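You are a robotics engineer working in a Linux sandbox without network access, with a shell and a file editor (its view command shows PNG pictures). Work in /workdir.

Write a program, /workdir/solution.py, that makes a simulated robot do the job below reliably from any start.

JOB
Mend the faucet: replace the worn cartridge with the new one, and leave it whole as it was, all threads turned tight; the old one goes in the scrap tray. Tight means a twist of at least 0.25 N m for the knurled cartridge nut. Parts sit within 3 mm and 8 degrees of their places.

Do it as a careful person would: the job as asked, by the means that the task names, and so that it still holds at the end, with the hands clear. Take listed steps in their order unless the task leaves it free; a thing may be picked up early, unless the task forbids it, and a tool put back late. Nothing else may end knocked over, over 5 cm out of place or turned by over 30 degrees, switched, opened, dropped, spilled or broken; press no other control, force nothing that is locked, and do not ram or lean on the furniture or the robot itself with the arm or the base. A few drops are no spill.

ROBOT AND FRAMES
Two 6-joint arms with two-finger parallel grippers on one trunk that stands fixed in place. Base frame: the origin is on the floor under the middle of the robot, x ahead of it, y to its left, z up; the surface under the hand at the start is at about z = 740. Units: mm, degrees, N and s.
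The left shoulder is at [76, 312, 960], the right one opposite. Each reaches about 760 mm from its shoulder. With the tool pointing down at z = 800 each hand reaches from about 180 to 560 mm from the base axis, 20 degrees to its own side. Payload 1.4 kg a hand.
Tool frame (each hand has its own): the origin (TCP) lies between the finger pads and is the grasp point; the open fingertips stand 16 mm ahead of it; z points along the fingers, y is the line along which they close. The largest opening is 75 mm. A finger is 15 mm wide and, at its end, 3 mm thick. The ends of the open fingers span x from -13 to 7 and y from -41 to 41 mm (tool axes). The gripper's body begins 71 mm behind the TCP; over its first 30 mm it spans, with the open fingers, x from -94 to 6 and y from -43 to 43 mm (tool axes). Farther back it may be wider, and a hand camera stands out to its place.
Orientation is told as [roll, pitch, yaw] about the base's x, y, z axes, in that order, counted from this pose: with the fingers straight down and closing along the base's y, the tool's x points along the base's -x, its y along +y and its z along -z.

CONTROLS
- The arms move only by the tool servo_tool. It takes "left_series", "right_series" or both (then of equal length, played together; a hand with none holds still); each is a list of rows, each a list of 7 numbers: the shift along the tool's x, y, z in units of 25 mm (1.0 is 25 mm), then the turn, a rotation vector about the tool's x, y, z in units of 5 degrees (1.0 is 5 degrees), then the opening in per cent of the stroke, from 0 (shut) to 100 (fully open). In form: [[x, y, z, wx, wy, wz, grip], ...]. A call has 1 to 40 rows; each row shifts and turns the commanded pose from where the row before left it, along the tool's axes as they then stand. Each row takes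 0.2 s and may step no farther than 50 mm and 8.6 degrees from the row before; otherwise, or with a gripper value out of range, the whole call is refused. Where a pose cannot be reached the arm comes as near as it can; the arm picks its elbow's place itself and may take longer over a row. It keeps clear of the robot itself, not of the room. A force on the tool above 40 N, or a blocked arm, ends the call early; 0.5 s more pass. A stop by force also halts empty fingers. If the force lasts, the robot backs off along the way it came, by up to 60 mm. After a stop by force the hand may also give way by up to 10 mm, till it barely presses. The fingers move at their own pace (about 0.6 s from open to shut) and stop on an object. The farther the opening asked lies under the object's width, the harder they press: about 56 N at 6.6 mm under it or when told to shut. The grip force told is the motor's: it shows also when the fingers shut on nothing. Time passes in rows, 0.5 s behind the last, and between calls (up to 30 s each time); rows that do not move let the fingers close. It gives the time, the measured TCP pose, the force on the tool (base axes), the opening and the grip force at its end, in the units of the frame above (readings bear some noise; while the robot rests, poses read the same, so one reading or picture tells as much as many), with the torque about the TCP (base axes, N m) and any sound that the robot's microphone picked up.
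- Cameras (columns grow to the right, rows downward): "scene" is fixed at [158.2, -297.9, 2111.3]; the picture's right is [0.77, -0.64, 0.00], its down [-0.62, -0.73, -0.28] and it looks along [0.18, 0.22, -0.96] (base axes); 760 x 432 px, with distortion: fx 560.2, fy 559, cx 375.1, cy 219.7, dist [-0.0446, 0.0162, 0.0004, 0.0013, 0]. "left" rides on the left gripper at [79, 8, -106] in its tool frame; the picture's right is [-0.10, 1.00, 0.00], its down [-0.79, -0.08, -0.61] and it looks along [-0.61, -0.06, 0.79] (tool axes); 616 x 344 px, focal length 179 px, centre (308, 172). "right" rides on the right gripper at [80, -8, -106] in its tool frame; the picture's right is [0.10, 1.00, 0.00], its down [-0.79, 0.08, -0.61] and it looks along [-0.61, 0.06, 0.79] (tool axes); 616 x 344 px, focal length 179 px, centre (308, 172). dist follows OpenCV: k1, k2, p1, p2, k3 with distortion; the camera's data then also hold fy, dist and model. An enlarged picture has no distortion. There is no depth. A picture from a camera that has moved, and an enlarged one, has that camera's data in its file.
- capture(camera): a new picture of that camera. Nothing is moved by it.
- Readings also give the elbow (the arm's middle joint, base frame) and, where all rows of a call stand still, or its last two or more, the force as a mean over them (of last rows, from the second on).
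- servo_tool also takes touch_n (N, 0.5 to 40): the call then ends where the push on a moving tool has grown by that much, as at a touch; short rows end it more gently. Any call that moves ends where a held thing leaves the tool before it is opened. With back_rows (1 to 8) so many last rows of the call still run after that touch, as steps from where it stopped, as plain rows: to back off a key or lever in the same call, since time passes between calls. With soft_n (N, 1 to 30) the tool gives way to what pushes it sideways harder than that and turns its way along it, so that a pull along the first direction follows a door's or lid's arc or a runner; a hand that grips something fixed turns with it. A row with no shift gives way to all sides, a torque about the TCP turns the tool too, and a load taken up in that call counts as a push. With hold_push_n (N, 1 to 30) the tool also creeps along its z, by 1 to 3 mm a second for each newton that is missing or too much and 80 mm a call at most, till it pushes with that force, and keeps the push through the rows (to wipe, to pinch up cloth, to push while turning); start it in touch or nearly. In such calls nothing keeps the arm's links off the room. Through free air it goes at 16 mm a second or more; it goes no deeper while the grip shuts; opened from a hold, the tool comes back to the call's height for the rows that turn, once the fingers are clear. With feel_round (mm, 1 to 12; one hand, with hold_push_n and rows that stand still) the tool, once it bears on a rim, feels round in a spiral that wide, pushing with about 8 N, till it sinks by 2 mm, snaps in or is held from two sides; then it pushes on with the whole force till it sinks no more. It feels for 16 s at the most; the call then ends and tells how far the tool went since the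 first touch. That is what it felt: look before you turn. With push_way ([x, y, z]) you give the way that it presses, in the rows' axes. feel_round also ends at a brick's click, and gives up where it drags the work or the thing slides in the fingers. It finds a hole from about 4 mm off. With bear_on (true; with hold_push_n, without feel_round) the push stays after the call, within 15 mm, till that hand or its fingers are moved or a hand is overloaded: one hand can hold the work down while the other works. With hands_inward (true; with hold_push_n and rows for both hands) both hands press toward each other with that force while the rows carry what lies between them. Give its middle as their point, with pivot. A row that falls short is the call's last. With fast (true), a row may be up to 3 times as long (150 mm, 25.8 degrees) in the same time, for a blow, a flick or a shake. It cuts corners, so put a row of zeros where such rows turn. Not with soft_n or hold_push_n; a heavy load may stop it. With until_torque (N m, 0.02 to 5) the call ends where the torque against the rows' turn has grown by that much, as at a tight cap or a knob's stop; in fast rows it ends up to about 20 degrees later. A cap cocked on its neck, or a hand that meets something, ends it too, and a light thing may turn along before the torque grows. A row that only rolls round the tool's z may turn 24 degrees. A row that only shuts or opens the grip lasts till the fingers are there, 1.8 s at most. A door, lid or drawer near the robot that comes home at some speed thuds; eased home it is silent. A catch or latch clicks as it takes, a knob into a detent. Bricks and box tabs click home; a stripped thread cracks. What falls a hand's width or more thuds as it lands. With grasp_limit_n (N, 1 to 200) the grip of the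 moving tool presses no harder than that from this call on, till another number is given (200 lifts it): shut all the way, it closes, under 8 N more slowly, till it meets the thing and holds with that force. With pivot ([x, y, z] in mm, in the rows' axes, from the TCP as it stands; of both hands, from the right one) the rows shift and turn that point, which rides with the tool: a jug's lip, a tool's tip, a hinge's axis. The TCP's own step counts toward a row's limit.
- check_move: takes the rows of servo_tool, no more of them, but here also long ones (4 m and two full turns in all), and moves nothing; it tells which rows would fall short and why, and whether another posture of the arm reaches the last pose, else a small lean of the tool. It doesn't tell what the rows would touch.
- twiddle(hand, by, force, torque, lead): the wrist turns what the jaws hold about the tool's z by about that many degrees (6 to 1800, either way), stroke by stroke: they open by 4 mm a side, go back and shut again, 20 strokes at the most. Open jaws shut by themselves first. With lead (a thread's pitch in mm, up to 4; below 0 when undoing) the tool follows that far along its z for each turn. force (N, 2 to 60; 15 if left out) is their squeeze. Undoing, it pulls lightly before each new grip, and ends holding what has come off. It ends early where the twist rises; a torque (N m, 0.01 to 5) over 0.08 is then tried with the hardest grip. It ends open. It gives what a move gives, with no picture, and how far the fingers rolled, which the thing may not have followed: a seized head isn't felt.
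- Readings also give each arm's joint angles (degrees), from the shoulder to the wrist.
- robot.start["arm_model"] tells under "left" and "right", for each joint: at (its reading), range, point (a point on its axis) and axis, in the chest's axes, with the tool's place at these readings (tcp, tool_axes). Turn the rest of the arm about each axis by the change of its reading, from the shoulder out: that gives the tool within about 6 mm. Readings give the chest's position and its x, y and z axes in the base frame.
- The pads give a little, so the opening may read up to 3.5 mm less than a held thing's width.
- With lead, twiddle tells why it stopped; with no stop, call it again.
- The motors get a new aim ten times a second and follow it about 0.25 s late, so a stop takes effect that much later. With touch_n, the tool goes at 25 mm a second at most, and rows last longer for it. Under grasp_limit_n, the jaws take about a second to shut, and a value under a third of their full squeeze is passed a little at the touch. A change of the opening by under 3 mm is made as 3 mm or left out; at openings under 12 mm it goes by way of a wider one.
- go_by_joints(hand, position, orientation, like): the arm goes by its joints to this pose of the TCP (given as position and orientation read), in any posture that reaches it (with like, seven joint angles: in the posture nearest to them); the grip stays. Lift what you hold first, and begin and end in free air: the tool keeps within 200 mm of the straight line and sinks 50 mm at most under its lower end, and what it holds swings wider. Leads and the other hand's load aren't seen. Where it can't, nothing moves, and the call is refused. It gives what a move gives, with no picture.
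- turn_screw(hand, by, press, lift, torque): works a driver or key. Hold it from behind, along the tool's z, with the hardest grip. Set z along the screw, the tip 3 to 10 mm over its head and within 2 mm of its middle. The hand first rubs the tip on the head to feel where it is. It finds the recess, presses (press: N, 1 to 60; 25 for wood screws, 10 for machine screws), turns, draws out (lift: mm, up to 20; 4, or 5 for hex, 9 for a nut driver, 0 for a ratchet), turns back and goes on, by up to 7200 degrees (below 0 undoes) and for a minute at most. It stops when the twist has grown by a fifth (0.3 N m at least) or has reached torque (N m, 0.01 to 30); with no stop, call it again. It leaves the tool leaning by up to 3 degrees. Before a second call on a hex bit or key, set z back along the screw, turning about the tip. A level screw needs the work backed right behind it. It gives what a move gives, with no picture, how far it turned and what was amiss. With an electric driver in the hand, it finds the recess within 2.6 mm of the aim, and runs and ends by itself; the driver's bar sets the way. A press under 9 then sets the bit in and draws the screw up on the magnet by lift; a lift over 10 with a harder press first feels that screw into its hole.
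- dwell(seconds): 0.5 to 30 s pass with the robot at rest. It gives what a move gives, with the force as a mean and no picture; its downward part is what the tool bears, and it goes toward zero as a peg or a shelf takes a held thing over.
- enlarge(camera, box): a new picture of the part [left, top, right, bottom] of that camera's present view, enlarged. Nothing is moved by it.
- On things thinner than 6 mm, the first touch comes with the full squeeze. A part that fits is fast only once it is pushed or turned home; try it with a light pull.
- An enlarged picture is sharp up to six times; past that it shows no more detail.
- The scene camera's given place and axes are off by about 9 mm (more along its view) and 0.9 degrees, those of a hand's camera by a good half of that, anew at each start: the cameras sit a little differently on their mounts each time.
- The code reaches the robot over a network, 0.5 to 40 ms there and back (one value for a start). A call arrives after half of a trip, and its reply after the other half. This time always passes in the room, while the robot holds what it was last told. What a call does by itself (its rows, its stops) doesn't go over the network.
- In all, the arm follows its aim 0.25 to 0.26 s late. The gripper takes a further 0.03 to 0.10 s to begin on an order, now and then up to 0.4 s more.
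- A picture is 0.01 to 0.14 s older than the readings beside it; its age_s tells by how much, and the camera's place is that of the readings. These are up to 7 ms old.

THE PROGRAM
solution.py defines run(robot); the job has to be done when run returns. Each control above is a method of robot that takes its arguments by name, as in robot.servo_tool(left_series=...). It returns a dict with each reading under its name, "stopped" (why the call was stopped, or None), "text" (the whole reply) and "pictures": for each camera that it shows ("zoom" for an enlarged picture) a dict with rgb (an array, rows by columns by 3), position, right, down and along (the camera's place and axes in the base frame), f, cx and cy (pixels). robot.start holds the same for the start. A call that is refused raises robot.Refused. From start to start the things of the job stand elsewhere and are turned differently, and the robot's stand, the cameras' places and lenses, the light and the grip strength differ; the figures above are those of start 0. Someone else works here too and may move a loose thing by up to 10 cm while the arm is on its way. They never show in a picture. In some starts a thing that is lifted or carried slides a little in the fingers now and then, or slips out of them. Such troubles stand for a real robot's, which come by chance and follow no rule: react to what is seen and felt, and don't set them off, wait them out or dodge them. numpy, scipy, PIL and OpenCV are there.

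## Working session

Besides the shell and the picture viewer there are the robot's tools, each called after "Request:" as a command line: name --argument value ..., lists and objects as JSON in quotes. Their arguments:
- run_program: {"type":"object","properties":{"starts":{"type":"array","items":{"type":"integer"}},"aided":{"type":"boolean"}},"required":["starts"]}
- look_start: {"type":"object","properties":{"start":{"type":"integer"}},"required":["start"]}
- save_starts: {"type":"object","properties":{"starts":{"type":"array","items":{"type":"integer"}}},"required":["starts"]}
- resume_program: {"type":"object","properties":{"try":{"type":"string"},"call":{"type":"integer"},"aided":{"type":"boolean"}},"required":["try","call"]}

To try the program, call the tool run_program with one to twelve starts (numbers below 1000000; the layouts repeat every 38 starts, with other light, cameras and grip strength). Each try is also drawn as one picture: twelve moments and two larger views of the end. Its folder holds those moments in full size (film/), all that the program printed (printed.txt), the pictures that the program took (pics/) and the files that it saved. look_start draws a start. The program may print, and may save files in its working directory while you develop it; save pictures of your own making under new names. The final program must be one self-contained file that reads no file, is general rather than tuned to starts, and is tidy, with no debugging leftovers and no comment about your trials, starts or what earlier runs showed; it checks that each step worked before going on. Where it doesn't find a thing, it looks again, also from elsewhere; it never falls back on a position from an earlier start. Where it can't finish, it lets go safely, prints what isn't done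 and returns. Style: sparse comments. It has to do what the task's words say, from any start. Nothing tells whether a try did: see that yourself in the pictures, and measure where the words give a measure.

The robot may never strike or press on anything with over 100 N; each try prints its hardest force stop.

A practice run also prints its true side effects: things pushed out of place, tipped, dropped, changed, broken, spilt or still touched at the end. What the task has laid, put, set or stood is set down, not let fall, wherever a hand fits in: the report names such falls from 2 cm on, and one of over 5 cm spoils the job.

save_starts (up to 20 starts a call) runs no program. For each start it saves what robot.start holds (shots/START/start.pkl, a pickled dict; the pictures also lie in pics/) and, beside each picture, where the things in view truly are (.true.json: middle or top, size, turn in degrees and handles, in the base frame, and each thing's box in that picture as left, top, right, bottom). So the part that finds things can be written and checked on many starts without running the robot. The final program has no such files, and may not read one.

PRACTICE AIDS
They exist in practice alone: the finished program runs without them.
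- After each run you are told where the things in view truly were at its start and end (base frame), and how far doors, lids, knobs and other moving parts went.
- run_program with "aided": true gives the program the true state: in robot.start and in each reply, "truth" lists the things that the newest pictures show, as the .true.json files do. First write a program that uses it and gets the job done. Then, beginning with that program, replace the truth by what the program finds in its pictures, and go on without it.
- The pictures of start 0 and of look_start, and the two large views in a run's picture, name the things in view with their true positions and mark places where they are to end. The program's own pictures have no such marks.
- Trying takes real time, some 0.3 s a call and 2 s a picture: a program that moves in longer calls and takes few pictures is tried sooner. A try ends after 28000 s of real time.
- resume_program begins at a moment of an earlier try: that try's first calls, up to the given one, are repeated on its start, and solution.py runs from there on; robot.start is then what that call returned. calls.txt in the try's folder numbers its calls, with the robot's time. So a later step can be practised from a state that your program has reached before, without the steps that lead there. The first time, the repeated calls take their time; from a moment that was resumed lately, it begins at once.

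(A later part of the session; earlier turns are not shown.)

```bash
cd /workdir && ls -la . src dev && wc -l src/*.py dev/*.py && cat dev/build.sh
```

```text
.:
total 76
drwxr-xr-x  9 agent agent  4096 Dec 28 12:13 .
drwxr-xr-x 22 root  root   4096 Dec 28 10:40 ..
drwxr-xr-x  2 agent agent  4096 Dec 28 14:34 __pycache__
drwxr-xr-x  2 agent agent  4096 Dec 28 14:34 dev
drwxr-xr-x  2 agent agent  4096 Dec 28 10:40 pics
drwxr-xr-x 66 agent agent  4096 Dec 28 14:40 runs
drwxr-xr-x 22 agent agent  4096 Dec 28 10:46 shots
-rw-r--r--  1 agent agent 37620 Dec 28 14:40 solution.py
drwxr-xr-x  2 agent agent  4096 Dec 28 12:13 src
drwxr-xr-x  3 agent agent  4096 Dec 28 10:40 start0

dev:
total 100
drwxr-xr-x 2 agent agent 4096 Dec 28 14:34 .
drwxr-xr-x 9 agent agent 4096 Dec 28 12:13 ..
-rw-r--r-- 1 agent agent 5469 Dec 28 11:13 base0.py
-rw-r--r-- 1 agent agent 1054 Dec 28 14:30 batch.py
-rw-r--r-- 1 agent agent 1578 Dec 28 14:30 batch2.py
-rw-r--r-- 1 agent agent 1526 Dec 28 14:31 batch3.py
-rw-r--r-- 1 agent agent 1278 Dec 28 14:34 batch4.py
-rwxr-xr-x 1 agent agent  341 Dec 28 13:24 build.sh
-rw-r--r-- 1 agent agent 1722 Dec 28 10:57 cal1.py
-rw-r--r-- 1 agent agent 1564 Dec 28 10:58 cal2.py
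-rw-r--r-- 1 agent agent 1944 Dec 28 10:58 cal3.py
-rw-r--r-- 1 agent agent 3865 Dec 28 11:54 dims.py
-rw-r--r-- 1 agent agent  381 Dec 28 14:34 ed.py
-rw-r--r-- 1 agent agent 6939 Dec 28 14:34 hooks.py
-rw-r--r-- 1 agent agent 2024 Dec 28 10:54 kin.py
-rwxr-xr-x 1 agent agent  361 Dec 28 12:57 lg.sh
-rw-r--r-- 1 agent agent 2094 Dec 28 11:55 model_p.py
-rw-r--r-- 1 agent agent 1064 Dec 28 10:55 mont.py
-rw-r--r-- 1 agent agent 1145 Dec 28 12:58 mv.py
-rw-r--r-- 1 agent agent 1659 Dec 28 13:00 pics.py
-rw-r--r-- 1 agent agent 1718 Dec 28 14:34 replay.py
-rw-r--r-- 1 agent agent 1842 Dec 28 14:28 sightings.py
-rw-r--r-- 1 agent agent 1363 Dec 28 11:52 vt.py

src:
total 96
drwxr-xr-x 2 agent agent  4096 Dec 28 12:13 .
drwxr-xr-x 9 agent agent  4096 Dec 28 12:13 ..
-rw-r--r-- 1 agent agent  7326 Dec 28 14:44 a_geom.py
-rw-r--r-- 1 agent agent  9056 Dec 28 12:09 b_vision.py
-rw-r--r-- 1 agent agent  5761 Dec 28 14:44 c_parts.py
-rw-r--r-- 1 agent agent  3304 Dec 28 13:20 d_chain.py
-rw-r--r-- 1 agent agent 11398 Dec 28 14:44 e_arm.py
-rw-r--r-- 1 agent agent 21920 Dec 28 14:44 f_bench.py
-rw-r--r-- 1 agent agent 19656 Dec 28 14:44 g_job.py
   228 src/a_geom.py
   170 src/b_vision.py
   108 src/c_parts.py
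    58 src/d_chain.py
   218 src/e_arm.py
   419 src/f_bench.py
   434 src/g_job.py
   108 dev/base0.py
    18 dev/batch.py
    26 dev/batch2.py
    25 dev/batch3.py
    23 dev/batch4.py
    35 dev/cal1.py
    38 dev/cal2.py
    46 dev/cal3.py
    61 dev/dims.py
     9 dev/ed.py
   123 dev/hooks.py
    38 dev/kin.py
    22 dev/model_p.py
    20 dev/mont.py
    17 dev/mv.py
    28 dev/pics.py
    25 dev/replay.py
    26 dev/sightings.py
    25 dev/vt.py
  2348 total
#!/bin/sh
# build.sh [dev [STEPS [MODE]]]
cd /workdir
cat src/a_geom.py src/b_vision.py src/c_parts.py src/d_chain.py src/e_arm.py src/f_bench.py src/g_job.py > solution.py
if [ "$1" = dev ]; then echo "STEPS = ${2:-99}; MODE = '$3'" >> solution.py; cat dev/hooks.py >> solution.py; fi
python3 -m py_compile solution.py && wc -l solution.py
```

```bash
cd /workdir && cat src/a_geom.py src/e_arm.py
```

```text
"""Mend the faucet: take it apart, swap the cartridge, and put it together again.

Lengths are in mm and angles in degrees; poses are 4 x 4 matrices.
"""
import itertools
from collections import namedtuple
from contextlib import contextmanager, suppress
from functools import partial

import cv2
import numpy as np
from scipy.spatial.transform import Rotation

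TABLE = 740.0
UP = np.array([0.0, 0.0, 1.0])
TOOL_DOWN = np.diag([-1.0, 1.0, -1.0])


class Trouble(Exception):
    """A step that could not be done."""


class Dropped(Trouble):
    """The held part has left the fingers."""


# ---------------------------------------------------------------- poses

def rot(vector):
    return cv2.Rodrigues(np.radians(np.asarray(vector, float)))[0]


def pose(place=(0, 0, 0), turn=(0, 0, 0)):
    T = np.eye(4)
    T[:3, :3] = turn if np.ndim(turn) == 2 else rot(turn)
    T[:3, 3] = place
    return T


def inv(T):
    return pose(-T[:3, :3].T @ T[:3, 3], T[:3, :3].T)


def apply(T, points):
    return np.asarray(points, float) @ T[:3, :3].T + T[:3, 3]


def between(A, B):
    """Shift and rotation vector that lead from A to B, in the axes of A."""
    D = inv(A) @ B
    return np.r_[D[:3, 3], Rotation.from_matrix(D[:3, :3]).as_rotvec(degrees=True)]


def stepped(T, step):
    return T @ pose(step[:3], step[3:])


def shifted(T, by):
    return pose(by) @ T


def raised(T, by):
    return shifted(T, UP * by)


def spun(T, point, angle):
    """T turned about the vertical through a point."""
    return upright(point, angle) @ pose(-np.asarray(point)) @ T


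def upright(place, yaw=0.0):
    return pose(place, (0, 0, yaw))


def yaw_of(T):
    return float(np.degrees(np.arctan2(T[1, 0] - T[0, 1], T[0, 0] + T[1, 1])))


def tilt_of(T):
    return float(np.degrees(np.arccos(np.clip(T[2, 2], -1, 1))))


def wrap(angle, period=360.0):
    return (angle + period / 2) % period - period / 2


def norm(v):
    return float(np.linalg.norm(v))


def padded(points, margin):
    return np.vstack([points + step * margin for step in (*np.eye(3), *-np.eye(3))])


def spread(*sigmas):
    return np.diag(np.square(np.array(sigmas, float)))


def jacobian(pose_at, count):
    """How a pose moves, in its own axes, with each of the numbers it depends on."""
    base = pose_at(np.zeros(count))
    return np.transpose([between(base, pose_at(e * 0.01)) for e in np.eye(count)]) * 100


def eased(length):
    """Fractions of a way, for steps of at most 1 that begin and end gently."""
    for count in itertools.count(max(1, int(length))):
        middles = np.arange(count) + 0.5
        steps = np.minimum(1, np.minimum(middles, count - middles) / 2.5)
        if steps.sum() >= length:
            return np.cumsum(steps) / steps.sum()


def tool_at(place, yaw, tilt=0.0):
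    """The tool pointing down, turned about the vertical and leant about the line the fingers close on."""
    return upright(place, yaw) @ pose(turn=TOOL_DOWN @ rot((0, tilt, 0)))


# ---------------------------------------------------------------- shapes

def line(a, b, weight, gap=2.0):
    """Edge samples as rows: point, tangent, weight."""
    a, b = np.array(a, float), np.array(b, float)
    n = max(2, int(norm(b - a) / gap))
    points = a + np.outer((np.arange(n) + 0.5) / n, b - a)
    return np.c_[points, np.tile((b - a) / norm(b - a), (n, 1)), np.full(n, weight)]


def circle(radius, z, weight, x=0.0, y=0.0):
    n = max(12, int(radius * 2.6))
    a = np.arange(n) * 2 * np.pi / n
    c, s = np.cos(a), np.sin(a)
    return np.c_[x + radius * c, y + radius * s, np.full(n, z), -s, c, 0 * a, np.full(n, weight)]


class Round:
    """A turned solid. Its outline and its bore are lists of (radius, z, weight of that edge)."""

    def __init__(self, outline, bore=(), sides=1.0, at=np.eye(4)):
        self.outline, self.bore = np.array(outline, float), np.array(bore, float).reshape(-1, 3)
        self.sides, self.at, self.back = sides, at, inv(at)
        rims = [circle(*rim) for rim in [*outline, *bore] if rim[2]]
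        self.rims = np.vstack(rims) if rims else np.zeros((0, 7))

    def edges(self, eye):
        eye = apply(self.back, eye)
        found = [self.rims]
        for (r0, z0, _), (r1, z1, _) in zip(self.outline, self.outline[1:]):
            if z1 - z0 < 3 or not self.sides:
                continue
            cosine = (r0 + (r1 - r0) * (eye[2] - z0) / (z1 - z0)) / max(norm(eye[:2]), 1e-6)
            for side in (-1, 1) if abs(cosine) < 0.95 else ():
                a = np.arctan2(eye[1], eye[0]) + side * np.arccos(cosine)
                c, s = np.cos(a), np.sin(a)
                found.append(line((r0 * c, r0 * s, z0), (r1 * c, r1 * s, z1), self.sides, 2.5))
        e = np.vstack(found)
        return np.c_[apply(self.at, e[:, :3]), e[:, 3:6] @ self.at[:3, :3].T, e[:, 6]]

    def contains(self, points, skin=0.25):
        p = apply(self.back, points)
        r, z = np.hypot(p[..., 0], p[..., 1]), p[..., 2]
        low, high = self.outline[0, 1] + skin, self.outline[-1, 1] - skin
        inside = (z > low) & (z < high) & (r < np.interp(z + skin, self.outline[:, 1], self.outline[:, 0]) - skin)
        if len(self.bore):
            inside &= r > np.interp(z, self.bore[:, 1], self.bore[:, 0]) + skin
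        return inside


class Block:
    """A box, with weights for its bottom, upright and top edges."""

    def __init__(self, low, high, weights, gap=2.0):
        self.low, self.high = np.array(low, float), np.array(high, float)
        (x0, y0, z0), (x1, y1, z1) = low, high
        ring = [(x0, y0), (x1, y0), (x1, y1), (x0, y1)]
        found = [np.zeros((0, 7))]
        for a, b in zip(ring, ring[1:] + ring[:1]):
            ends = [((*a, z0), (*b, z0)), ((*a, z0), (*a, z1)), ((*a, z1), (*b, z1))]
            found += [line(*end, weight, gap) for end, weight in zip(ends, weights) if weight]
        self.lines = np.vstack(found)

    def edges(self, eye):
        return self.lines

    def contains(self, points, skin=0.25):
        return np.all((points > self.low + skin) & (points < self.high - skin), axis=-1)


class Marks:
    """Edges that are drawn on a surface."""

    def __init__(self, *samples):
        self.lines = np.vstack(samples)

    def edges(self, eye):
        return self.lines

    def contains(self, points, skin=0.25):
        return np.zeros(points.shape[:-1], bool)


class Placed:
    """A piece of a shape, set at a pose within a larger shape."""

    def __init__(self, piece, at):
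        self.piece, self.at, self.back = piece, at, inv(at)

    def edges(self, eye):
        e = self.piece.edges(apply(self.back, eye))
        return np.c_[apply(self.at, e[:, :3]), e[:, 3:6] @ self.at[:3, :3].T, e[:, 6]]

    def contains(self, points, skin=0.25):
        return self.piece.contains(apply(self.back, points), skin)


def hidden(points, eye, solids):
    """Which points are hidden from the eye by the solids, given as (shape, pose)."""
    rays = eye - points
    rays /= np.linalg.norm(rays, axis=1)[:, None]
    steps = np.r_[0.7, 1.3, 2:30:1.5, 30:170:3.5]
    samples = points[:, None] + rays[:, None] * steps[:, None]
    blocked = np.zeros(len(points), bool)
    for shape, T in solids:
        local = apply(inv(T), samples)
        for piece in shape:
            blocked |= piece.contains(local).any(axis=1)
    return blocked



def finger_edges(width):
    found = []
    for s in (-1, 1):
        y = s * (width / 2 + np.array([0, 0.6, 1.6, 1.8, 3.4, 7.5, 22.2]))
        found += [line((5.62, y[4], 13), (5.86, y[5], -10.84), 1, 1), line((5.86, y[5], -10.84), (5.96, y[6], -46), 1, 1.5),
                  line((4, y[0], 16.81), (-7, y[0], 15.58), 1, 1), line((-10, y[0] - 0.3 * s, 11.14), (-45, y[3], -27.28), 1, 1.5),
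                  line((6.29, y[1], 15.52), (6.29, y[2], 15.52), 3, 0.3)]
    return [Marks(*found)]


def hand_points(width):
    """Points on the fingers, the gripper's body, the wrist and the camera, in the tool's axes."""
    found = [Block((-94, -43, -101), (6, 43, -71), (1, 1, 0), 16).lines, Block((-100, -55, -200), (15, 55, -101), (1, 0, 1), 25).lines,
             Block((15, -20, -125), (100, 20, -88), (0, 0, 1), 14).lines, *[line((x, -43, -71), (x, 43, -71), 1, 16) for x in (-70, -45, -20)]]
    points = [samples[:, :3] for samples in found]
    for z, back, thick in (16, -7, 3), (8, -13, 4.5), (-3, -23, 6.5), (-14, -33, 9), (-27, -45, 14), (-42, -58, 21), (-56, -71, 28):
        points += [np.array([(7, 0, z), (7, thick, z), (back / 2, thick / 2, z), (back, 1, z)]) * (1, s, 1) + (0, s * width / 2, 0)
                   for s in (-1, 1)]
    return np.vstack(points)


ROW = np.array([25.0, 25, 25, 5, 5, 5])
STIFFNESS = np.radians([80, 80, 80, 10, 10, 10])
# How far the command has to lead each joint against friction, going down and going up.
PLAY = np.array([[-0.2, -0.95, -0.55, -0.35, -0.35, -0.33], [0.2, 0.6, 0.5, 0.3, 0.3, 0.25]])


class Errors:
    """A Kalman filter for how far things truly lie from where they are thought to be.

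    Each arm has six lasting errors of its joints and six that change with its posture; the faucet's six come last.
    """

    def __init__(self):
        arm = [0.3, 0.3, 0.3, 2.8, 1.8, 2.8] + [0.3] * 6
        self.mean, self.cov = np.zeros(30), spread(*arm, *arm, *[0] * 6)

    def fade(self, which, share):
        keep = np.ones(30)
        keep[which] = share
        self.mean = self.mean * keep
        self.cov = self.cov * np.outer(keep, keep) + np.diag((1 - keep ** 2) * 0.3 ** 2)

    def learn(self, sway, cov, step, cov_after):
        """Take in a sighting that moved a pose by `step` and narrowed its spread from `cov` to `cov_after`."""
        gain = self.cov @ sway.T @ np.linalg.inv(cov)
        self.mean = self.mean + gain @ step
        self.cov = self.cov - gain @ (cov - cov_after) @ gain.T


class Arm:
    """An arm with soft joints. It learns their friction, and how far they truly lie from their readings."""

    def __init__(self, robot, side, errors):
        start, sign = robot.start, 1 if side == 'left' else -1
        self.robot, self.side, self.lens = robot, side, start['pictures'][side]
        self.chain = Chain(start['arm_model'][side], pose(start['chest position'], np.transpose(start['chest axes'])))
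        self.home, ahead = self.chain.joints(np.array([tool_at((265, 440 * sign, 1015), 0), tool_at((450, 280 * sign, 850), 0)]))[0]
        # The robot is calibrated so that the wrist's errors leave the TCP in its place when the arm points ahead.
        self.trim = TOOL_DOWN @ jacobian(lambda step: self.chain.poses(ahead[None] + step)[0], 6)[:3] * (0, 0, 0, -1, -1, -1)
        self.errors, self.index = errors, np.arange(12) + 12 * (sign < 0)
        self.held, self.grasp, self.grip, self.heard = None, None, 100.0, ''
        self.joints, self.play = self.chain.at, PLAY
        self.read(start)
        self.lose_track()
        self.camera = inv(self.reading) @ camera_pose(self.lens)

    def read(self, reply):
        name = self.side + '_'
        turn = Rotation.from_euler('xyz', reply[name + 'orientation'], degrees=True).as_matrix()
        self.reading = pose(reply[name + 'position'], turn @ TOOL_DOWN)
        self.width, self.elbow, self.stopped = reply[name + 'grip_width'], reply[name + 'elbow'], reply['stopped']
        self.twist = abs(self.reading[:3, 2] @ reply[name + 'torque'])
        self.heard += ''.join(line for line in reply['text'].splitlines() if line.startswith('heard'))
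        before, self.joints = self.joints, self.chain.joints(self.reading[None])[0][0]
        self.errors.fade(self.index[6:], np.exp(-abs(self.joints - before).sum() / 100))
        if self.stopped:
            self.lose_track()

    def lose_track(self):
        self.command, self.aim, self.lead = self.joints, self.joints, np.zeros(6)

    def true(self, joints, change=0.0):
        lasting, passing = np.split(self.errors.mean[self.index] + change, 2)
        return pose(self.trim @ lasting) @ self.chain.poses(np.atleast_2d(joints) + lasting + passing)

    def solve(self, tools):
        """The joint readings at which the tool truly has these poses, and their distance from the limits."""
        lasting, passing = np.split(self.errors.mean[self.index], 2)
        return self.chain.joints(pose(-self.trim @ lasting) @ np.reshape(tools, (-1, 4, 4)), lasting + passing)

    @property
    def tool(self):
        return self.true(self.joints)[0]

    @property
    def aimed(self):
        return self.true(self.aim)[0]

    @property
    def lag(self):
        return (self.aimed - self.tool)[:3, 3]

    @property
    def eye(self):
        return self.tool @ self.camera

    def drive(self, commands, **options):
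        """Send joint angles as rows."""
        commands = np.clip(commands, *self.chain.range.T)
        poses, self.command = self.chain.poses(np.vstack([self.command, commands])), commands[-1]
        rows = [[*map(float, between(a, b) / ROW), self.grip] for a, b in zip(poses, poses[1:])]
        self.read(self.robot.servo_tool(**{self.side + '_series': rows}, **options))
        if self.held and (self.width < self.held.width - 5 or 'left the tool' in (self.stopped or '')):
            part, self.held = self.held, None
            part.lose(self.tool @ self.grasp)
            raise Dropped(f'the {part.name} slipped out of the fingers')

    def ramp(self, command, step=25.0):
        command = np.clip(command, *self.chain.range.T)
        way = between(*self.chain.poses(np.array([self.command, command])))
        self.drive([self.command + (command - self.command) * s for s in eased(max(norm(way[:3]) / step, norm(way[3:]) / 5))])

    def follow(self, path, free=True):
        """Lead the joints through `path`, a row each. A free move also shows how much they lag."""
        for first in range(0, len(path), 40):
            start, commands = self.joints, []
            for before, joints in zip([start, *path[first:]], path[first:first + 40]):
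                way = joints - before
                self.lead = np.where(abs(way) > 0.02, np.where(way > 0, self.play[1], self.play[0]), self.lead)
                commands.append(joints + self.lead)
            self.aim = joints
            self.drive(commands)
            if self.stopped:
                return
        if free:
            lag = np.clip(self.aim - self.joints, -0.6, 0.6) * (abs(self.joints - start) > 0.15)
            self.play = self.play + lag * np.where(self.play == self.lead, 0.35, 0.15) + 0.06 * (PLAY - self.play)

    def trace(self, tools, free=True, partly=False):
        path, spare = self.solve(tools)
        count = int(np.argmin(np.r_[spare > 0, False]))
        if count < len(path) and not partly:
            raise Trouble('the arm cannot reach that far')
        self.follow(path[:count] if count else [self.aim], free)

    def move(self, T, step=15.0, **options):
        """Go straight to T, by at most `step` a row."""
        start = self.aimed
        way = between(start, T)
        self.trace([stepped(start, way * s) for s in eased(max(norm(way[:3]) / step, norm(way[3:]) / 5))], **options)

    def rise(self, height, step=15.0, free=True):
        self.move(raised(self.aimed, height), step, free=free, partly=True)

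    def turn(self, point, angle, rise=0.0):
        """Turn about the vertical through a point, after a step up or down."""
        start = raised(self.aimed, rise)
        self.trace([start, *[spun(start, point, angle * s) for s in eased(abs(angle) / 7)]], free=False, partly=True)

    def settle(self, within):
        """Lead the joints on, or back, till the tool is within that distance of its aim."""
        for _ in range(4):
            if self.stopped or norm(self.lag) < within:
                return
            lag, slack = self.aim - self.joints, 0.8 * (self.play[1] - self.play[0])
            back = (lag > 0) != (self.lead > self.play.mean(0))
            self.lead = self.lead + (abs(lag) > 0.06) * (0.8 * lag.clip(-1, 1) + back * np.sign(lag) * slack)
            self.ramp(self.aim + self.lead, 4)

    def press(self, force):
        """Bear straight down with about that force."""
        tool = self.tool
        J = tool[:3, :3] @ jacobian(lambda step: self.true(self.joints + step)[0], 6)[:3]
        self.ramp(self.joints + self.play.mean(0) - force * np.degrees(J[2]) / 1000 / STIFFNESS, 5)

    def relax(self):
        """Stay where the hand is, and press on nothing."""
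        self.aim, self.lead = self.joints, self.play.mean(0)
        self.ramp(self.aim + self.lead)

    def fingers(self, width, squeeze=200):
        self.grip = min(100.0, width / 0.75)
        self.drive([self.command] * 2, grasp_limit_n=squeeze)

    def anchor(self):
        """Give the command afresh as a whole pose, since the sum of many rows drifts."""
        T = self.chain.poses(self.command[None])[0]
        angles = Rotation.from_matrix(T[:3, :3] @ TOOL_DOWN).as_euler('xyz', degrees=True)
        with suppress(self.robot.Refused):
            self.read(self.robot.go_by_joints(hand=self.side, position=T[:3, 3].tolist(), orientation=angles.tolist(),
                                              like=np.insert(self.joints, 2, 0).tolist()))

    def picture(self, points, most=5.0):
        """An enlarged picture that just holds these points of the room."""
        size = np.array(self.lens['rgb'].shape[1::-1], float)
        seen = apply(inv(self.eye), points)
        pixels = np.clip(self.lens['f'] * seen[:, :2] / seen[:, 2:].clip(10) + (self.lens['cx'], self.lens['cy']), 0, size)
        half = size / 2 * np.clip((np.ptp(pixels, axis=0) / size).max(), 1 / most, 1)
        middle = np.clip((pixels.min(0) + pixels.max(0)) / 2, half, size - half)
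        return Picture(self.robot.enlarge(camera=self.side, box=[*map(float, middle - half), *map(float, middle + half)])['pictures']['zoom'])

    def find_camera(self):
        """Tell from a picture of the fingers how the camera sits on the hand."""
        picture = self.picture(apply(self.tool, [(6, -62, -25), (6, 62, -25), (0, 0, 30)]))
        fit = locate(picture, finger_edges(self.width), inv(self.camera), spread(5, 5, 5, 0.35, 0.35, 0.35))
        if fit.match > 0.55:
            self.camera = inv(fit.T)

    def cover_fingers(self, picture):
        back = inv(self.camera)
        for s in (-1, 1):
            for corners in ([(7, 3.5, 17), (6.5, 8.5, -10.5), (-33, 0, -10.5), (-8, -1, 16), (6, -1, 17.5)],
                            [(6.5, 8.5, -10.5), (6.5, 28, -56), (6.5, 28, -75), (-85, 2, -71), (-33, 0, -10.5)]):
                picture.cover(apply(back, (np.array(corners) + (0, self.width / 2, 0)) * (1, s, 1)))
        picture.cover(apply(back, [(6.5, y, z) for y in (-70, 70) for z in (-60, -150)]))
```

```bash
cd /workdir && cat src/b_vision.py src/c_parts.py src/d_chain.py
```

```text
# ---------------------------------------------------------------- fitting shapes to pictures

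Fit = namedtuple('Fit', 'T cov match count score', defaults=(0.0, 0.0, -1.0))


# Greenness and warmth, as differences from the table's.
PALETTE = [
    ('table', 0, 0), ('table', 0.01, -0.09), ('table', 0, 0.2), ('teal', 0.06, -0.27), ('teal', 0.13, -0.45),
    ('grey', -0.16, 0.12), ('grey', -0.2, -0.15), ('green', 0.3, 0), ('blue', -0.18, -0.9), ('red', -0.55, 1.2),
    ('brown', -0.06, 0.75), ('yellow', 0.2, 1.3), ('yellow', 0, 1.6)]


def camera_pose(shot):
    return pose(shot['position'], Rotation.from_matrix(np.transpose([shot['right'], shot['down'], shot['along']])).as_matrix())


class Picture:
    """A picture with its edges and colours. Points are given in the camera's axes."""

    def __init__(self, shot):
        self.rgb = np.asarray(shot['rgb'])[..., :3].astype(np.float32)
        self.f, self.centre = float(shot['f']), np.array([shot['cx'], shot['cy']], float) - 0.5
        self.size = np.array(self.rgb.shape[1::-1])
        self.covered = np.zeros(self.rgb.shape[:2], np.uint8)
        smooth = cv2.GaussianBlur(16 * np.sqrt(self.rgb * (130 / max(np.median(self.rgb[..., 1]), 30)) + 8), (0, 0), 0.9)
        gx, gy = (cv2.Sobel(smooth, cv2.CV_32F, *d) / 8 for d in ((1, 0), (0, 1)))
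        self.tensor = np.dstack([(gx * gx).sum(2), (gx * gy).sum(2), (gy * gy).sum(2)])
        self.maps = {}
        r, g, b = np.log(cv2.GaussianBlur(self.rgb, (0, 0), 0.8) + 10).transpose(2, 0, 1)
        self.hues, self.table_hue = np.dstack([g - (r + b) / 2, r - b]), np.zeros(2)

    def project(self, points):
        return self.centre + self.f * points[..., :2] / np.maximum(points[..., 2:], 1.0)

    def rays(self, pixels):
        flat = (np.asarray(pixels, float) - self.centre) / self.f
        return np.concatenate([flat, np.ones_like(flat[..., :1])], axis=-1)

    def shows(self, pixels, border=3):
        inside = np.all((pixels >= border) & (pixels < self.size - 1 - border), axis=-1)
        return inside & (self.at(self.covered, pixels) == 0)

    def at(self, image, pixels):
        u = np.clip(np.rint(pixels), 0, self.size - 1).astype(int)
        return image[u[..., 1], u[..., 0]]

    def colours(self, points):
        """The name of the colour seen at each point; empty where the picture doesn't show it."""
        pixels = self.project(points)
        hues = self.at(self.hues, pixels) - self.table_hue
        gaps = [4 * (hues[..., 0] - green) ** 2 + (hues[..., 1] - warm) ** 2 for _, green, warm in PALETTE]
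        names = np.array([name for name, _, _ in PALETTE])[np.argmin(gaps, axis=0)]
        return np.where(self.shows(pixels, 1) & (points[..., 2] > 1), names, '')

    def cover(self, corners):
        cv2.fillConvexPoly(self.covered, cv2.convexHull(np.rint(self.project(corners).clip(-9999, 9999)).astype(np.int32)), 1)

    def edge_map(self, blur):
        """Edge strength for eight directions of the normal, spread over `blur` pixels."""
        if blur not in self.maps:
            xx, xy, yy = self.tensor.transpose(2, 0, 1)
            strength = np.sqrt(np.hypot(xx - yy, 2 * xy))
            strength = np.clip(strength - 0.6 * cv2.blur(strength, (9, 9)) - 0.5, 0, None)
            strength = strength / (strength + 2.5) * (self.covered == 0)
            twice = np.arctan2(2 * xy, xx - yy)
            disc = cv2.getStructuringElement(cv2.MORPH_ELLIPSE, (blur | 1, blur | 1))
            layers = [strength * np.clip(np.cos(twice - k * np.pi / 4), 0, 1) ** 3 for k in range(8)]
            self.maps[blur] = np.array([cv2.GaussianBlur(cv2.dilate(layer.astype(np.float32), disc), (0, 0), blur / 2.5)
                                        for layer in layers])
        return self.maps[blur]

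    def edges_along(self, pixels, normals, reach):
        """Offsets and strengths of the edges met along each normal."""
        steps = np.arange(-reach - 1, reach + 1.1, 0.5)
        at = (pixels[:, None] + normals[:, None] * steps[:, None]).astype(np.float32)
        t = cv2.remap(self.tensor, at[..., 0], at[..., 1], cv2.INTER_LINEAR, borderMode=cv2.BORDER_REPLICATE)
        nx, ny = normals[:, :1], normals[:, 1:]
        across = t[..., 0] * nx * nx + 2 * t[..., 1] * nx * ny + t[..., 2] * ny * ny
        g = np.sqrt(np.clip(across, 0, None))
        clean = across > 5 * (t[..., 0] + t[..., 2] - across)
        left, mid, right = g[:, :-4], g[:, 2:-2], g[:, 4:]
        peak = (mid >= g[:, 1:-3]) & (mid > g[:, 3:-1]) & clean[:, 2:-2] & (mid > 1.0)
        offsets = steps[2:-2] + np.clip(0.5 * (right - left) / np.maximum(2 * mid - left - right, 1e-3), -0.5, 0.5)
        return offsets, peak * (mid - 1.0) / (mid + 3.0)


def outline(picture, shape, T, others=()):
    """The visible edge samples of a shape at T; `others` are (shape, pose) that may hide it."""
    back = inv(T)
    e = np.vstack([piece.edges(back[:3, 3]) for piece in shape])
    e = e[picture.shows(picture.project(apply(T, e[:, :3])))]
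    return e[~hidden(e[:, :3], back[:3, 3], [(shape, np.eye(4))] + [(s, back @ S) for s, S in others])]


def linearised(picture, e, T):
    """Pixels and normals of edge samples, and how the pixels move with a step of T."""
    p = apply(T, e[:, :3])
    pixels = picture.project(p)
    by_point = np.zeros((len(p), 2, 3))
    by_point[:, 0, 0] = by_point[:, 1, 1] = 1
    by_point[:, :, 2] = -p[:, :2] / p[:, 2:]
    by_shift = by_point * (picture.f / p[:, 2, None, None]) @ T[:3, :3]
    along = np.einsum('nij,nj->ni', by_shift, e[:, 3:6])
    normals = along[:, ::-1] * (1, -1) / (np.linalg.norm(along, axis=1)[:, None] + 1e-9)
    return pixels, normals, np.concatenate([by_shift, np.radians(np.cross(e[:, None, :3], by_shift))], axis=2)


def guesses(picture, e, T, cov, keep):
    """Poses within the spread `cov` round T at which the edges roughly fit."""
    e = e[np.linspace(0, len(e) - 1, min(len(e), 220)).astype(int)]
    pixels, normals, J = linearised(picture, e, T)
    layer = np.rint(np.arctan2(normals[:, 1], normals[:, 0]) / (np.pi / 8)).astype(int) % 8
    root = np.linalg.cholesky(cov + 1e-6 * np.eye(6))
    sway, axes = np.linalg.eigh(root.T @ np.einsum('nia,nib->ab', J, J) @ root / len(e))
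    sway = np.sqrt(np.clip(sway, 1e-9, None))
    blur = next((b for b in (2, 3, 5, 8) if np.prod(np.maximum(1, 2.5 * sway / b)) < 500), 12)
    draws = np.random.default_rng(0).standard_normal((6, 6000)).T * 1.3

    def scores(z, blur):
        u = pixels + (J.reshape(-1, 6) @ (root @ axes @ z.T)).T.reshape(len(z), -1, 2)
        u = np.clip(np.rint(u), 0, picture.size - 1).astype(int)
        fit = picture.edge_map(blur)[layer, u[..., 1], u[..., 0]] @ e[:, 6] / e[:, 6].sum()
        return fit * np.exp(-0.012 * (z * z).sum(1))

    z = draws * np.minimum(1, sway / blur)
    ranked, found = z[np.argsort(-scores(z, blur))[:400]], []
    while len(ranked) and len(found) < keep:
        best = ranked[0]
        ranked = ranked[np.linalg.norm((ranked - best) * sway, axis=1) > 2.5 * blur]
        for fine in (blur, max(2, blur // 2), 2):
            z = np.vstack([best, best + draws[:300] * np.minimum(0.5, 0.7 * fine / sway)])
            best = z[np.argmax(scores(z, fine))]
        found.append(stepped(T, root @ axes @ best))
    return found


def refine(picture, shape, T, prior, cov, others=()):
    """Pull the shape from T onto the picture's edges, held by the prior pose with its spread."""
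    hold = np.linalg.inv(cov + 1e-6 * np.eye(6))
    for widths in ((3.0, 3.0, 2.0), (2.0, 1.4, 1.4), (1.0, 1.0, 1.0)):
        e = outline(picture, shape, T, others)
        if len(e) < 12:
            return Fit(T, cov)
        pixels, normals, J = linearised(picture, e, T)
        A = np.einsum('ni,nia->na', normals, J)
        offsets, strength = picture.edges_along(pixels, normals, int(3 * widths[0]) + 1)
        away, step = between(prior, T), np.zeros(6)
        for width in widths:
            pull = strength * np.exp(-0.5 * ((offsets - (A @ step)[:, None]) / width) ** 2)
            total = pull.sum(1)
            aim = (pull * offsets).sum(1) / (total + 1e-9)
            met = total / (total + 0.15)
            weight = e[:, 6] * met / (2.5 * width) ** 2
            info = A.T @ (A * weight[:, None]) + hold
            step = np.linalg.solve(info, A.T @ (weight * aim) - hold @ away)
        T = stepped(T, step)
    return Fit(T, np.linalg.inv(info), float(met @ e[:, 6] / e[:, 6].sum()), float(met @ e[:, 6]))


def locate(picture, shape, prior, cov, others=(), keep=3):
    """The best fit of a shape near the prior pose, which is in the camera's axes."""
    best, e = Fit(prior, cov), outline(picture, shape, prior, others)
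    for T in guesses(picture, e, prior, cov, keep) if len(e) >= 12 else ():
        fit = refine(picture, shape, T, prior, cov, others)
        away = between(prior, fit.T)
        score = min(fit.match, fit.count / e[:, 6].sum()) - 0.002 * away @ np.linalg.solve(cov + 1e-6 * np.eye(6), away)
        if score > best.score:
            best = fit._replace(score=score)
    return best

# ---------------------------------------------------------------- the faucet and its parts
# Each has its origin in the middle of its foot; spout, lug and blade point along its y.

BODY = [
    Block((-55, -42, 0), (55, 42, 8.2), (0.3, 0, 1), 3),
    Marks(*[circle(3.6, 9.6, 2, x, y) for x in (-45.05, 45.05) for y in (-32.2, 32.2)]),
    Round([(30.1, 9.3, 0.5), (30.1, 11.3, 0), (26.8, 11.31, 0.7), (26.8, 85.65, 1)], sides=0.4),
    Round([(20.5, 86, 0.3), (20.5, 95.7, 1)], [(17.9, 86, 0), (17.9, 95.7, 1)]),
    Round([(12, 20, 0), (12, 114, 0.2)], sides=0.2, at=pose((0, 0, 44.5), (-80, 0, 0)))]
STEM = Block((-4.9, -4.9, 54.1), (4.9, 4.9, 75.7), (1, 1, 1), 1.3)
BARREL = Round([(17.5, 0, 1), (17.5, 7.1, 1), (17.5, 35.1, 1), (16.5, 35.8, 0.3), (12, 35.81, 0.5), (12, 53, 1), (11, 54.1, 0.5)])
LUG = Block((-2.5, 17, 26), (2.5, 19.9, 34.9), (1, 1, 1), 1.2)
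RING = [Round([(16.55, 0, 1), (16.55, 10.55, 1)], [(12.6, 0, 1), (12.6, 10.55, 1)])]
NUT = [Round([(23.85, 0, 0.7), (23.85, 14.7, 1)], [(20.6, 0, 0.5), (20.6, 11.4, 0), (12.4, 11.5, 1), (12.4, 14.7, 1)])]
DOME = [Round([(26.85, 0, 0.5), (26.85, 20.3, 0.7), (21.3, 32, 1.5)], [(24.7, 0, 0.5), (24.7, 20.3, 0), (17.9, 32, 1.5)], sides=0.5)]
LEVER = [
    Block((-15, -15, 0), (15, 15, 16.6), (1, 0.7, 0.5)),
    Block((-14.2, -14.2, 16.6), (14.2, 14.2, 23.3), (0, 0, 0.8)),
    Block((-7.6, 15, 18), (7.6, 86, 22.5), (0.4, 0, 0.6), 3),
    Marks(*[circle(2.45, 23.6, 2, x, 6.7) for x in (-4.05, 4.05)])]
TRAY = [Block(low, high, (0.5, 0, 1), 4) for low, high in [
    ((-50, -53, 0), (-46, 53, 22)), ((46, -53, 0), (50, 53, 22)), ((-38, -65, 0), (38, -61, 22)), ((-38, 61, 0), (38, 65, 22))]]
TRAY.append(Block((-46, -61, 0), (46, 61, 4), (0, 0, 0)))
PITCH, THREAD = 1.5, 6.0


class Thing:
    """Something that stands on the table, or on another thing.

    It shows from above as a patch of `colour` and `area`; `turns` are the ways it may lie along that patch.
    """

    def __init__(self, name, shape, colour, area, level, turns=(0,)):
        self.name, self.shape, self.colour, self.area, self.level, self.turns = name, shape, colour, area, level, turns
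        self.points = np.vstack([piece.edges(np.array([300.0, 0, 0]))[:, :3] for piece in shape])[::3]
        self.base, self.at, self.seen_by, self.flat, self.fallen = None, None, None, True, False

    @property
    def T(self):
        return self.at if self.base is None else self.base.T @ self.at

    def put(self, T, seen_by=None):
        self.at, self.seen_by = upright((*T[:2, 3], TABLE), yaw_of(T)), seen_by

    def lies(self, place, yaw):
        """The poses that it may have, standing where its patch is."""
        return [upright((*place, TABLE), yaw + turn) for turn in self.turns]

    def tumbled(self, place, yaw):
        return []


class Part(Thing):
    """A part of the faucet.

    The fingers read `width` on it and reach down to `tips` above its foot. Its foot sits at `seat` above the
    table, begins to fit closely at `mouth`, within `capture` of the axis, and is off the faucet at `clear`.
    `tumbles` are the turns that lead to its other ways of lying.
    """

    def __init__(self, *looks, width, tips, seat, mouth, capture, tumbles, clear=138, lean=0,
                 yaws=range(-180, 180, 15), tilts=(0, -5, -10, -15, -20, -30, -40)):
        super().__init__(*looks)
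        self.width, self.tips, self.seat, self.mouth, self.capture = width, tips, seat, mouth, capture
        self.tumbles, self.clear, self.lean, self.opening = tumbles, clear, lean, min(75, width + 22)
        self.grasps = np.array([self.grasp(yaw, tilt) for yaw in yaws for tilt in tilts])

    def grasp(self, yaw, tilt):
        """The tool's pose in the part's axes."""
        lean = np.radians(tilt)
        lowest = 8 * np.cos(lean) + max(-10 * np.sin(lean), 4 * np.sin(lean))
        return tool_at((0, 0, self.tips + lowest), yaw, tilt) @ pose((3, 0, -8))

    def put(self, T, seen_by=None):
        """Note that it lies loose at T; if that is nearly flat on the table, it lies exactly so."""
        off, hinge = wrap(tilt_of(T), 90), np.cross(T[:3, 2], UP)
        levelled = pose(T[:3, 3], rot(off * hinge / max(norm(hinge), 1e-9)) @ T[:3, :3])
        gap = apply(levelled, self.points)[:, 2].min() - TABLE
        self.flat = abs(off) < 6 and abs(gap) < 3.5
        self.base, self.at, self.seen_by, self.fallen = None, raised(levelled, -gap) if self.flat else T, seen_by, False

    def lose(self, T):
        """Note that it was last known at T, and may now lie in any way."""
        self.base, self.at, self.seen_by, self.fallen = None, T, None, True

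    def resting(self, turn):
        """Its pose after a turn, with its middle over the origin and its lowest point on that."""
        points = apply(pose(turn=turn), self.points)
        return pose(-np.r_[(points.min(0) + points.max(0))[:2] / 2, points[:, 2].min()], turn)

    @property
    def lie(self):
        """The way to set it down: as it lies if that is flat on its side or top, else upright."""
        return self.resting(self.T[:3, :3]) if self.flat and tilt_of(self.T) > 45 else np.eye(4)

    def lies(self, place, yaw):
        if len(self.turns) == 1:
            yaw = yaw_of(self.T)
        return [T @ self.resting((0, 0, 0)) for T in super().lies(place, yaw)]

    def tumbled(self, place, yaw):
        return [upright((*place, TABLE), yaw + step) @ self.resting(turn) for turn in self.tumbles for step in range(0, 360, 30)]


def cartridge(name, colour):
    return Part(name, [BARREL, STEM, LUG], colour, 1300, 28, (0, 22, 45, 67), width=22.7, tips=39.5, seat=62, mouth=96,
                capture=1.5, tumbles=[(90, 0, 0), (85, -35, 35)], clear=96, tilts=(0, -10, -20, -30, -40, -50, -60, -90, -110, 40, 50, 90, 110))


# ---------------------------------------------------------------- the arms

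def about(axis, angles):
    return Rotation.from_rotvec(np.radians(angles)[:, None] * axis).as_matrix()


def angle_about(axis, a, b):
    return np.degrees(np.arctan2(np.cross(a, b) @ axis, (a * b).sum(-1) - (a @ axis) * (b @ axis)))


class Chain:
    """An arm's kinematics, for many poses at once: a swivel, three parallel hinges and a wrist."""

    def __init__(self, model, chest):
        moving = [i for i, (low, high) in enumerate(model['range']) if high > low]
        self.at, self.range = np.array(model['at'])[moving], np.array(model['range'], float)[moving]
        self.points = apply(chest, np.array(model['point'])[moving])
        self.axes = np.array(model['axis'])[moving] @ chest[:3, :3].T
        self.axes /= np.linalg.norm(self.axes, axis=1)[:, None]
        self.tool = chest @ pose(model['tcp'], Rotation.from_matrix(np.transpose(model['tool_axes'])).as_matrix())
        self.wrist = self.points[5] + self.axes[5] * ((self.points[4] - self.points[5]) @ self.axes[5])
        upper, lower = np.diff(self.points[1:4], axis=0)
        self.straight = self.at[2] - angle_about(self.axes[1], upper, lower)
        self.range[2, 0] = max(self.range[2, 0], self.straight + 10)

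    def poses(self, joints):
        T = np.tile(self.tool, (len(joints), 1, 1))
        for i in range(5, -1, -1):
            R = about(self.axes[i], joints[:, i] - self.at[i])
            T[:, :3, 3] -= self.points[i]
            T[:, :3] = R @ T[:, :3]
            T[:, :3, 3] += self.points[i]
        return T

    def joints(self, poses, errors=0.0):
        """Joint angles with the elbow up, less their errors, and by how many degrees they keep off their limits."""
        (swivel, hinge, _, _, side, roll), (base, shoulder, elbow, fore) = self.axes, self.points[:4]
        turn = poses[:, :3, :3] @ self.tool[:3, :3].T
        wrist = poses[:, :3, 3] + turn @ (self.wrist - self.tool[:3, 3]) - base
        aside = np.degrees(np.arcsin((self.wrist - base) @ hinge / np.linalg.norm(wrist[:, :2], axis=1).clip(1)))
        q0 = angle_about(swivel, np.cross(hinge, UP), wrist) - aside * (swivel @ UP)
        back = about(swivel, -q0)
        turn, wrist = back @ turn, np.einsum('nij,nj->ni', back, wrist) + base
        along, lean = turn @ roll, np.cross(side, roll) @ hinge
        q4 = np.degrees(np.arcsin(np.clip(along @ hinge, -1, 1)) - np.arcsin(roll @ hinge)) * np.sign(lean)
        leant = about(side, q4)
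        pitch = angle_about(hinge, leant @ roll, along)
        q5 = angle_about(roll, hinge @ turn, hinge @ leant)
        reach = wrist - about(hinge, pitch) @ (self.wrist - fore) - shoulder
        upper, lower = norm(np.cross(hinge, elbow - shoulder)), norm(np.cross(hinge, fore - elbow))
        bend = (np.square(np.cross(hinge, reach)).sum(1) - upper ** 2 - lower ** 2) / (2 * upper * lower)
        q2 = np.degrees(np.arccos(np.clip(bend, -1, 1))) + self.straight - self.at[2]
        q1 = angle_about(hinge, elbow - shoulder + about(hinge, q2) @ (fore - elbow), reach)
        q = wrap(self.at + np.c_[q0, q1, q2, pitch - q1 - q2, q4, q5] - errors)
        spare = np.minimum(q - self.range[:, 0], self.range[:, 1] - q).min(1)
        return q, np.minimum(spare, (0.985 - abs(bend)) * 43)
```

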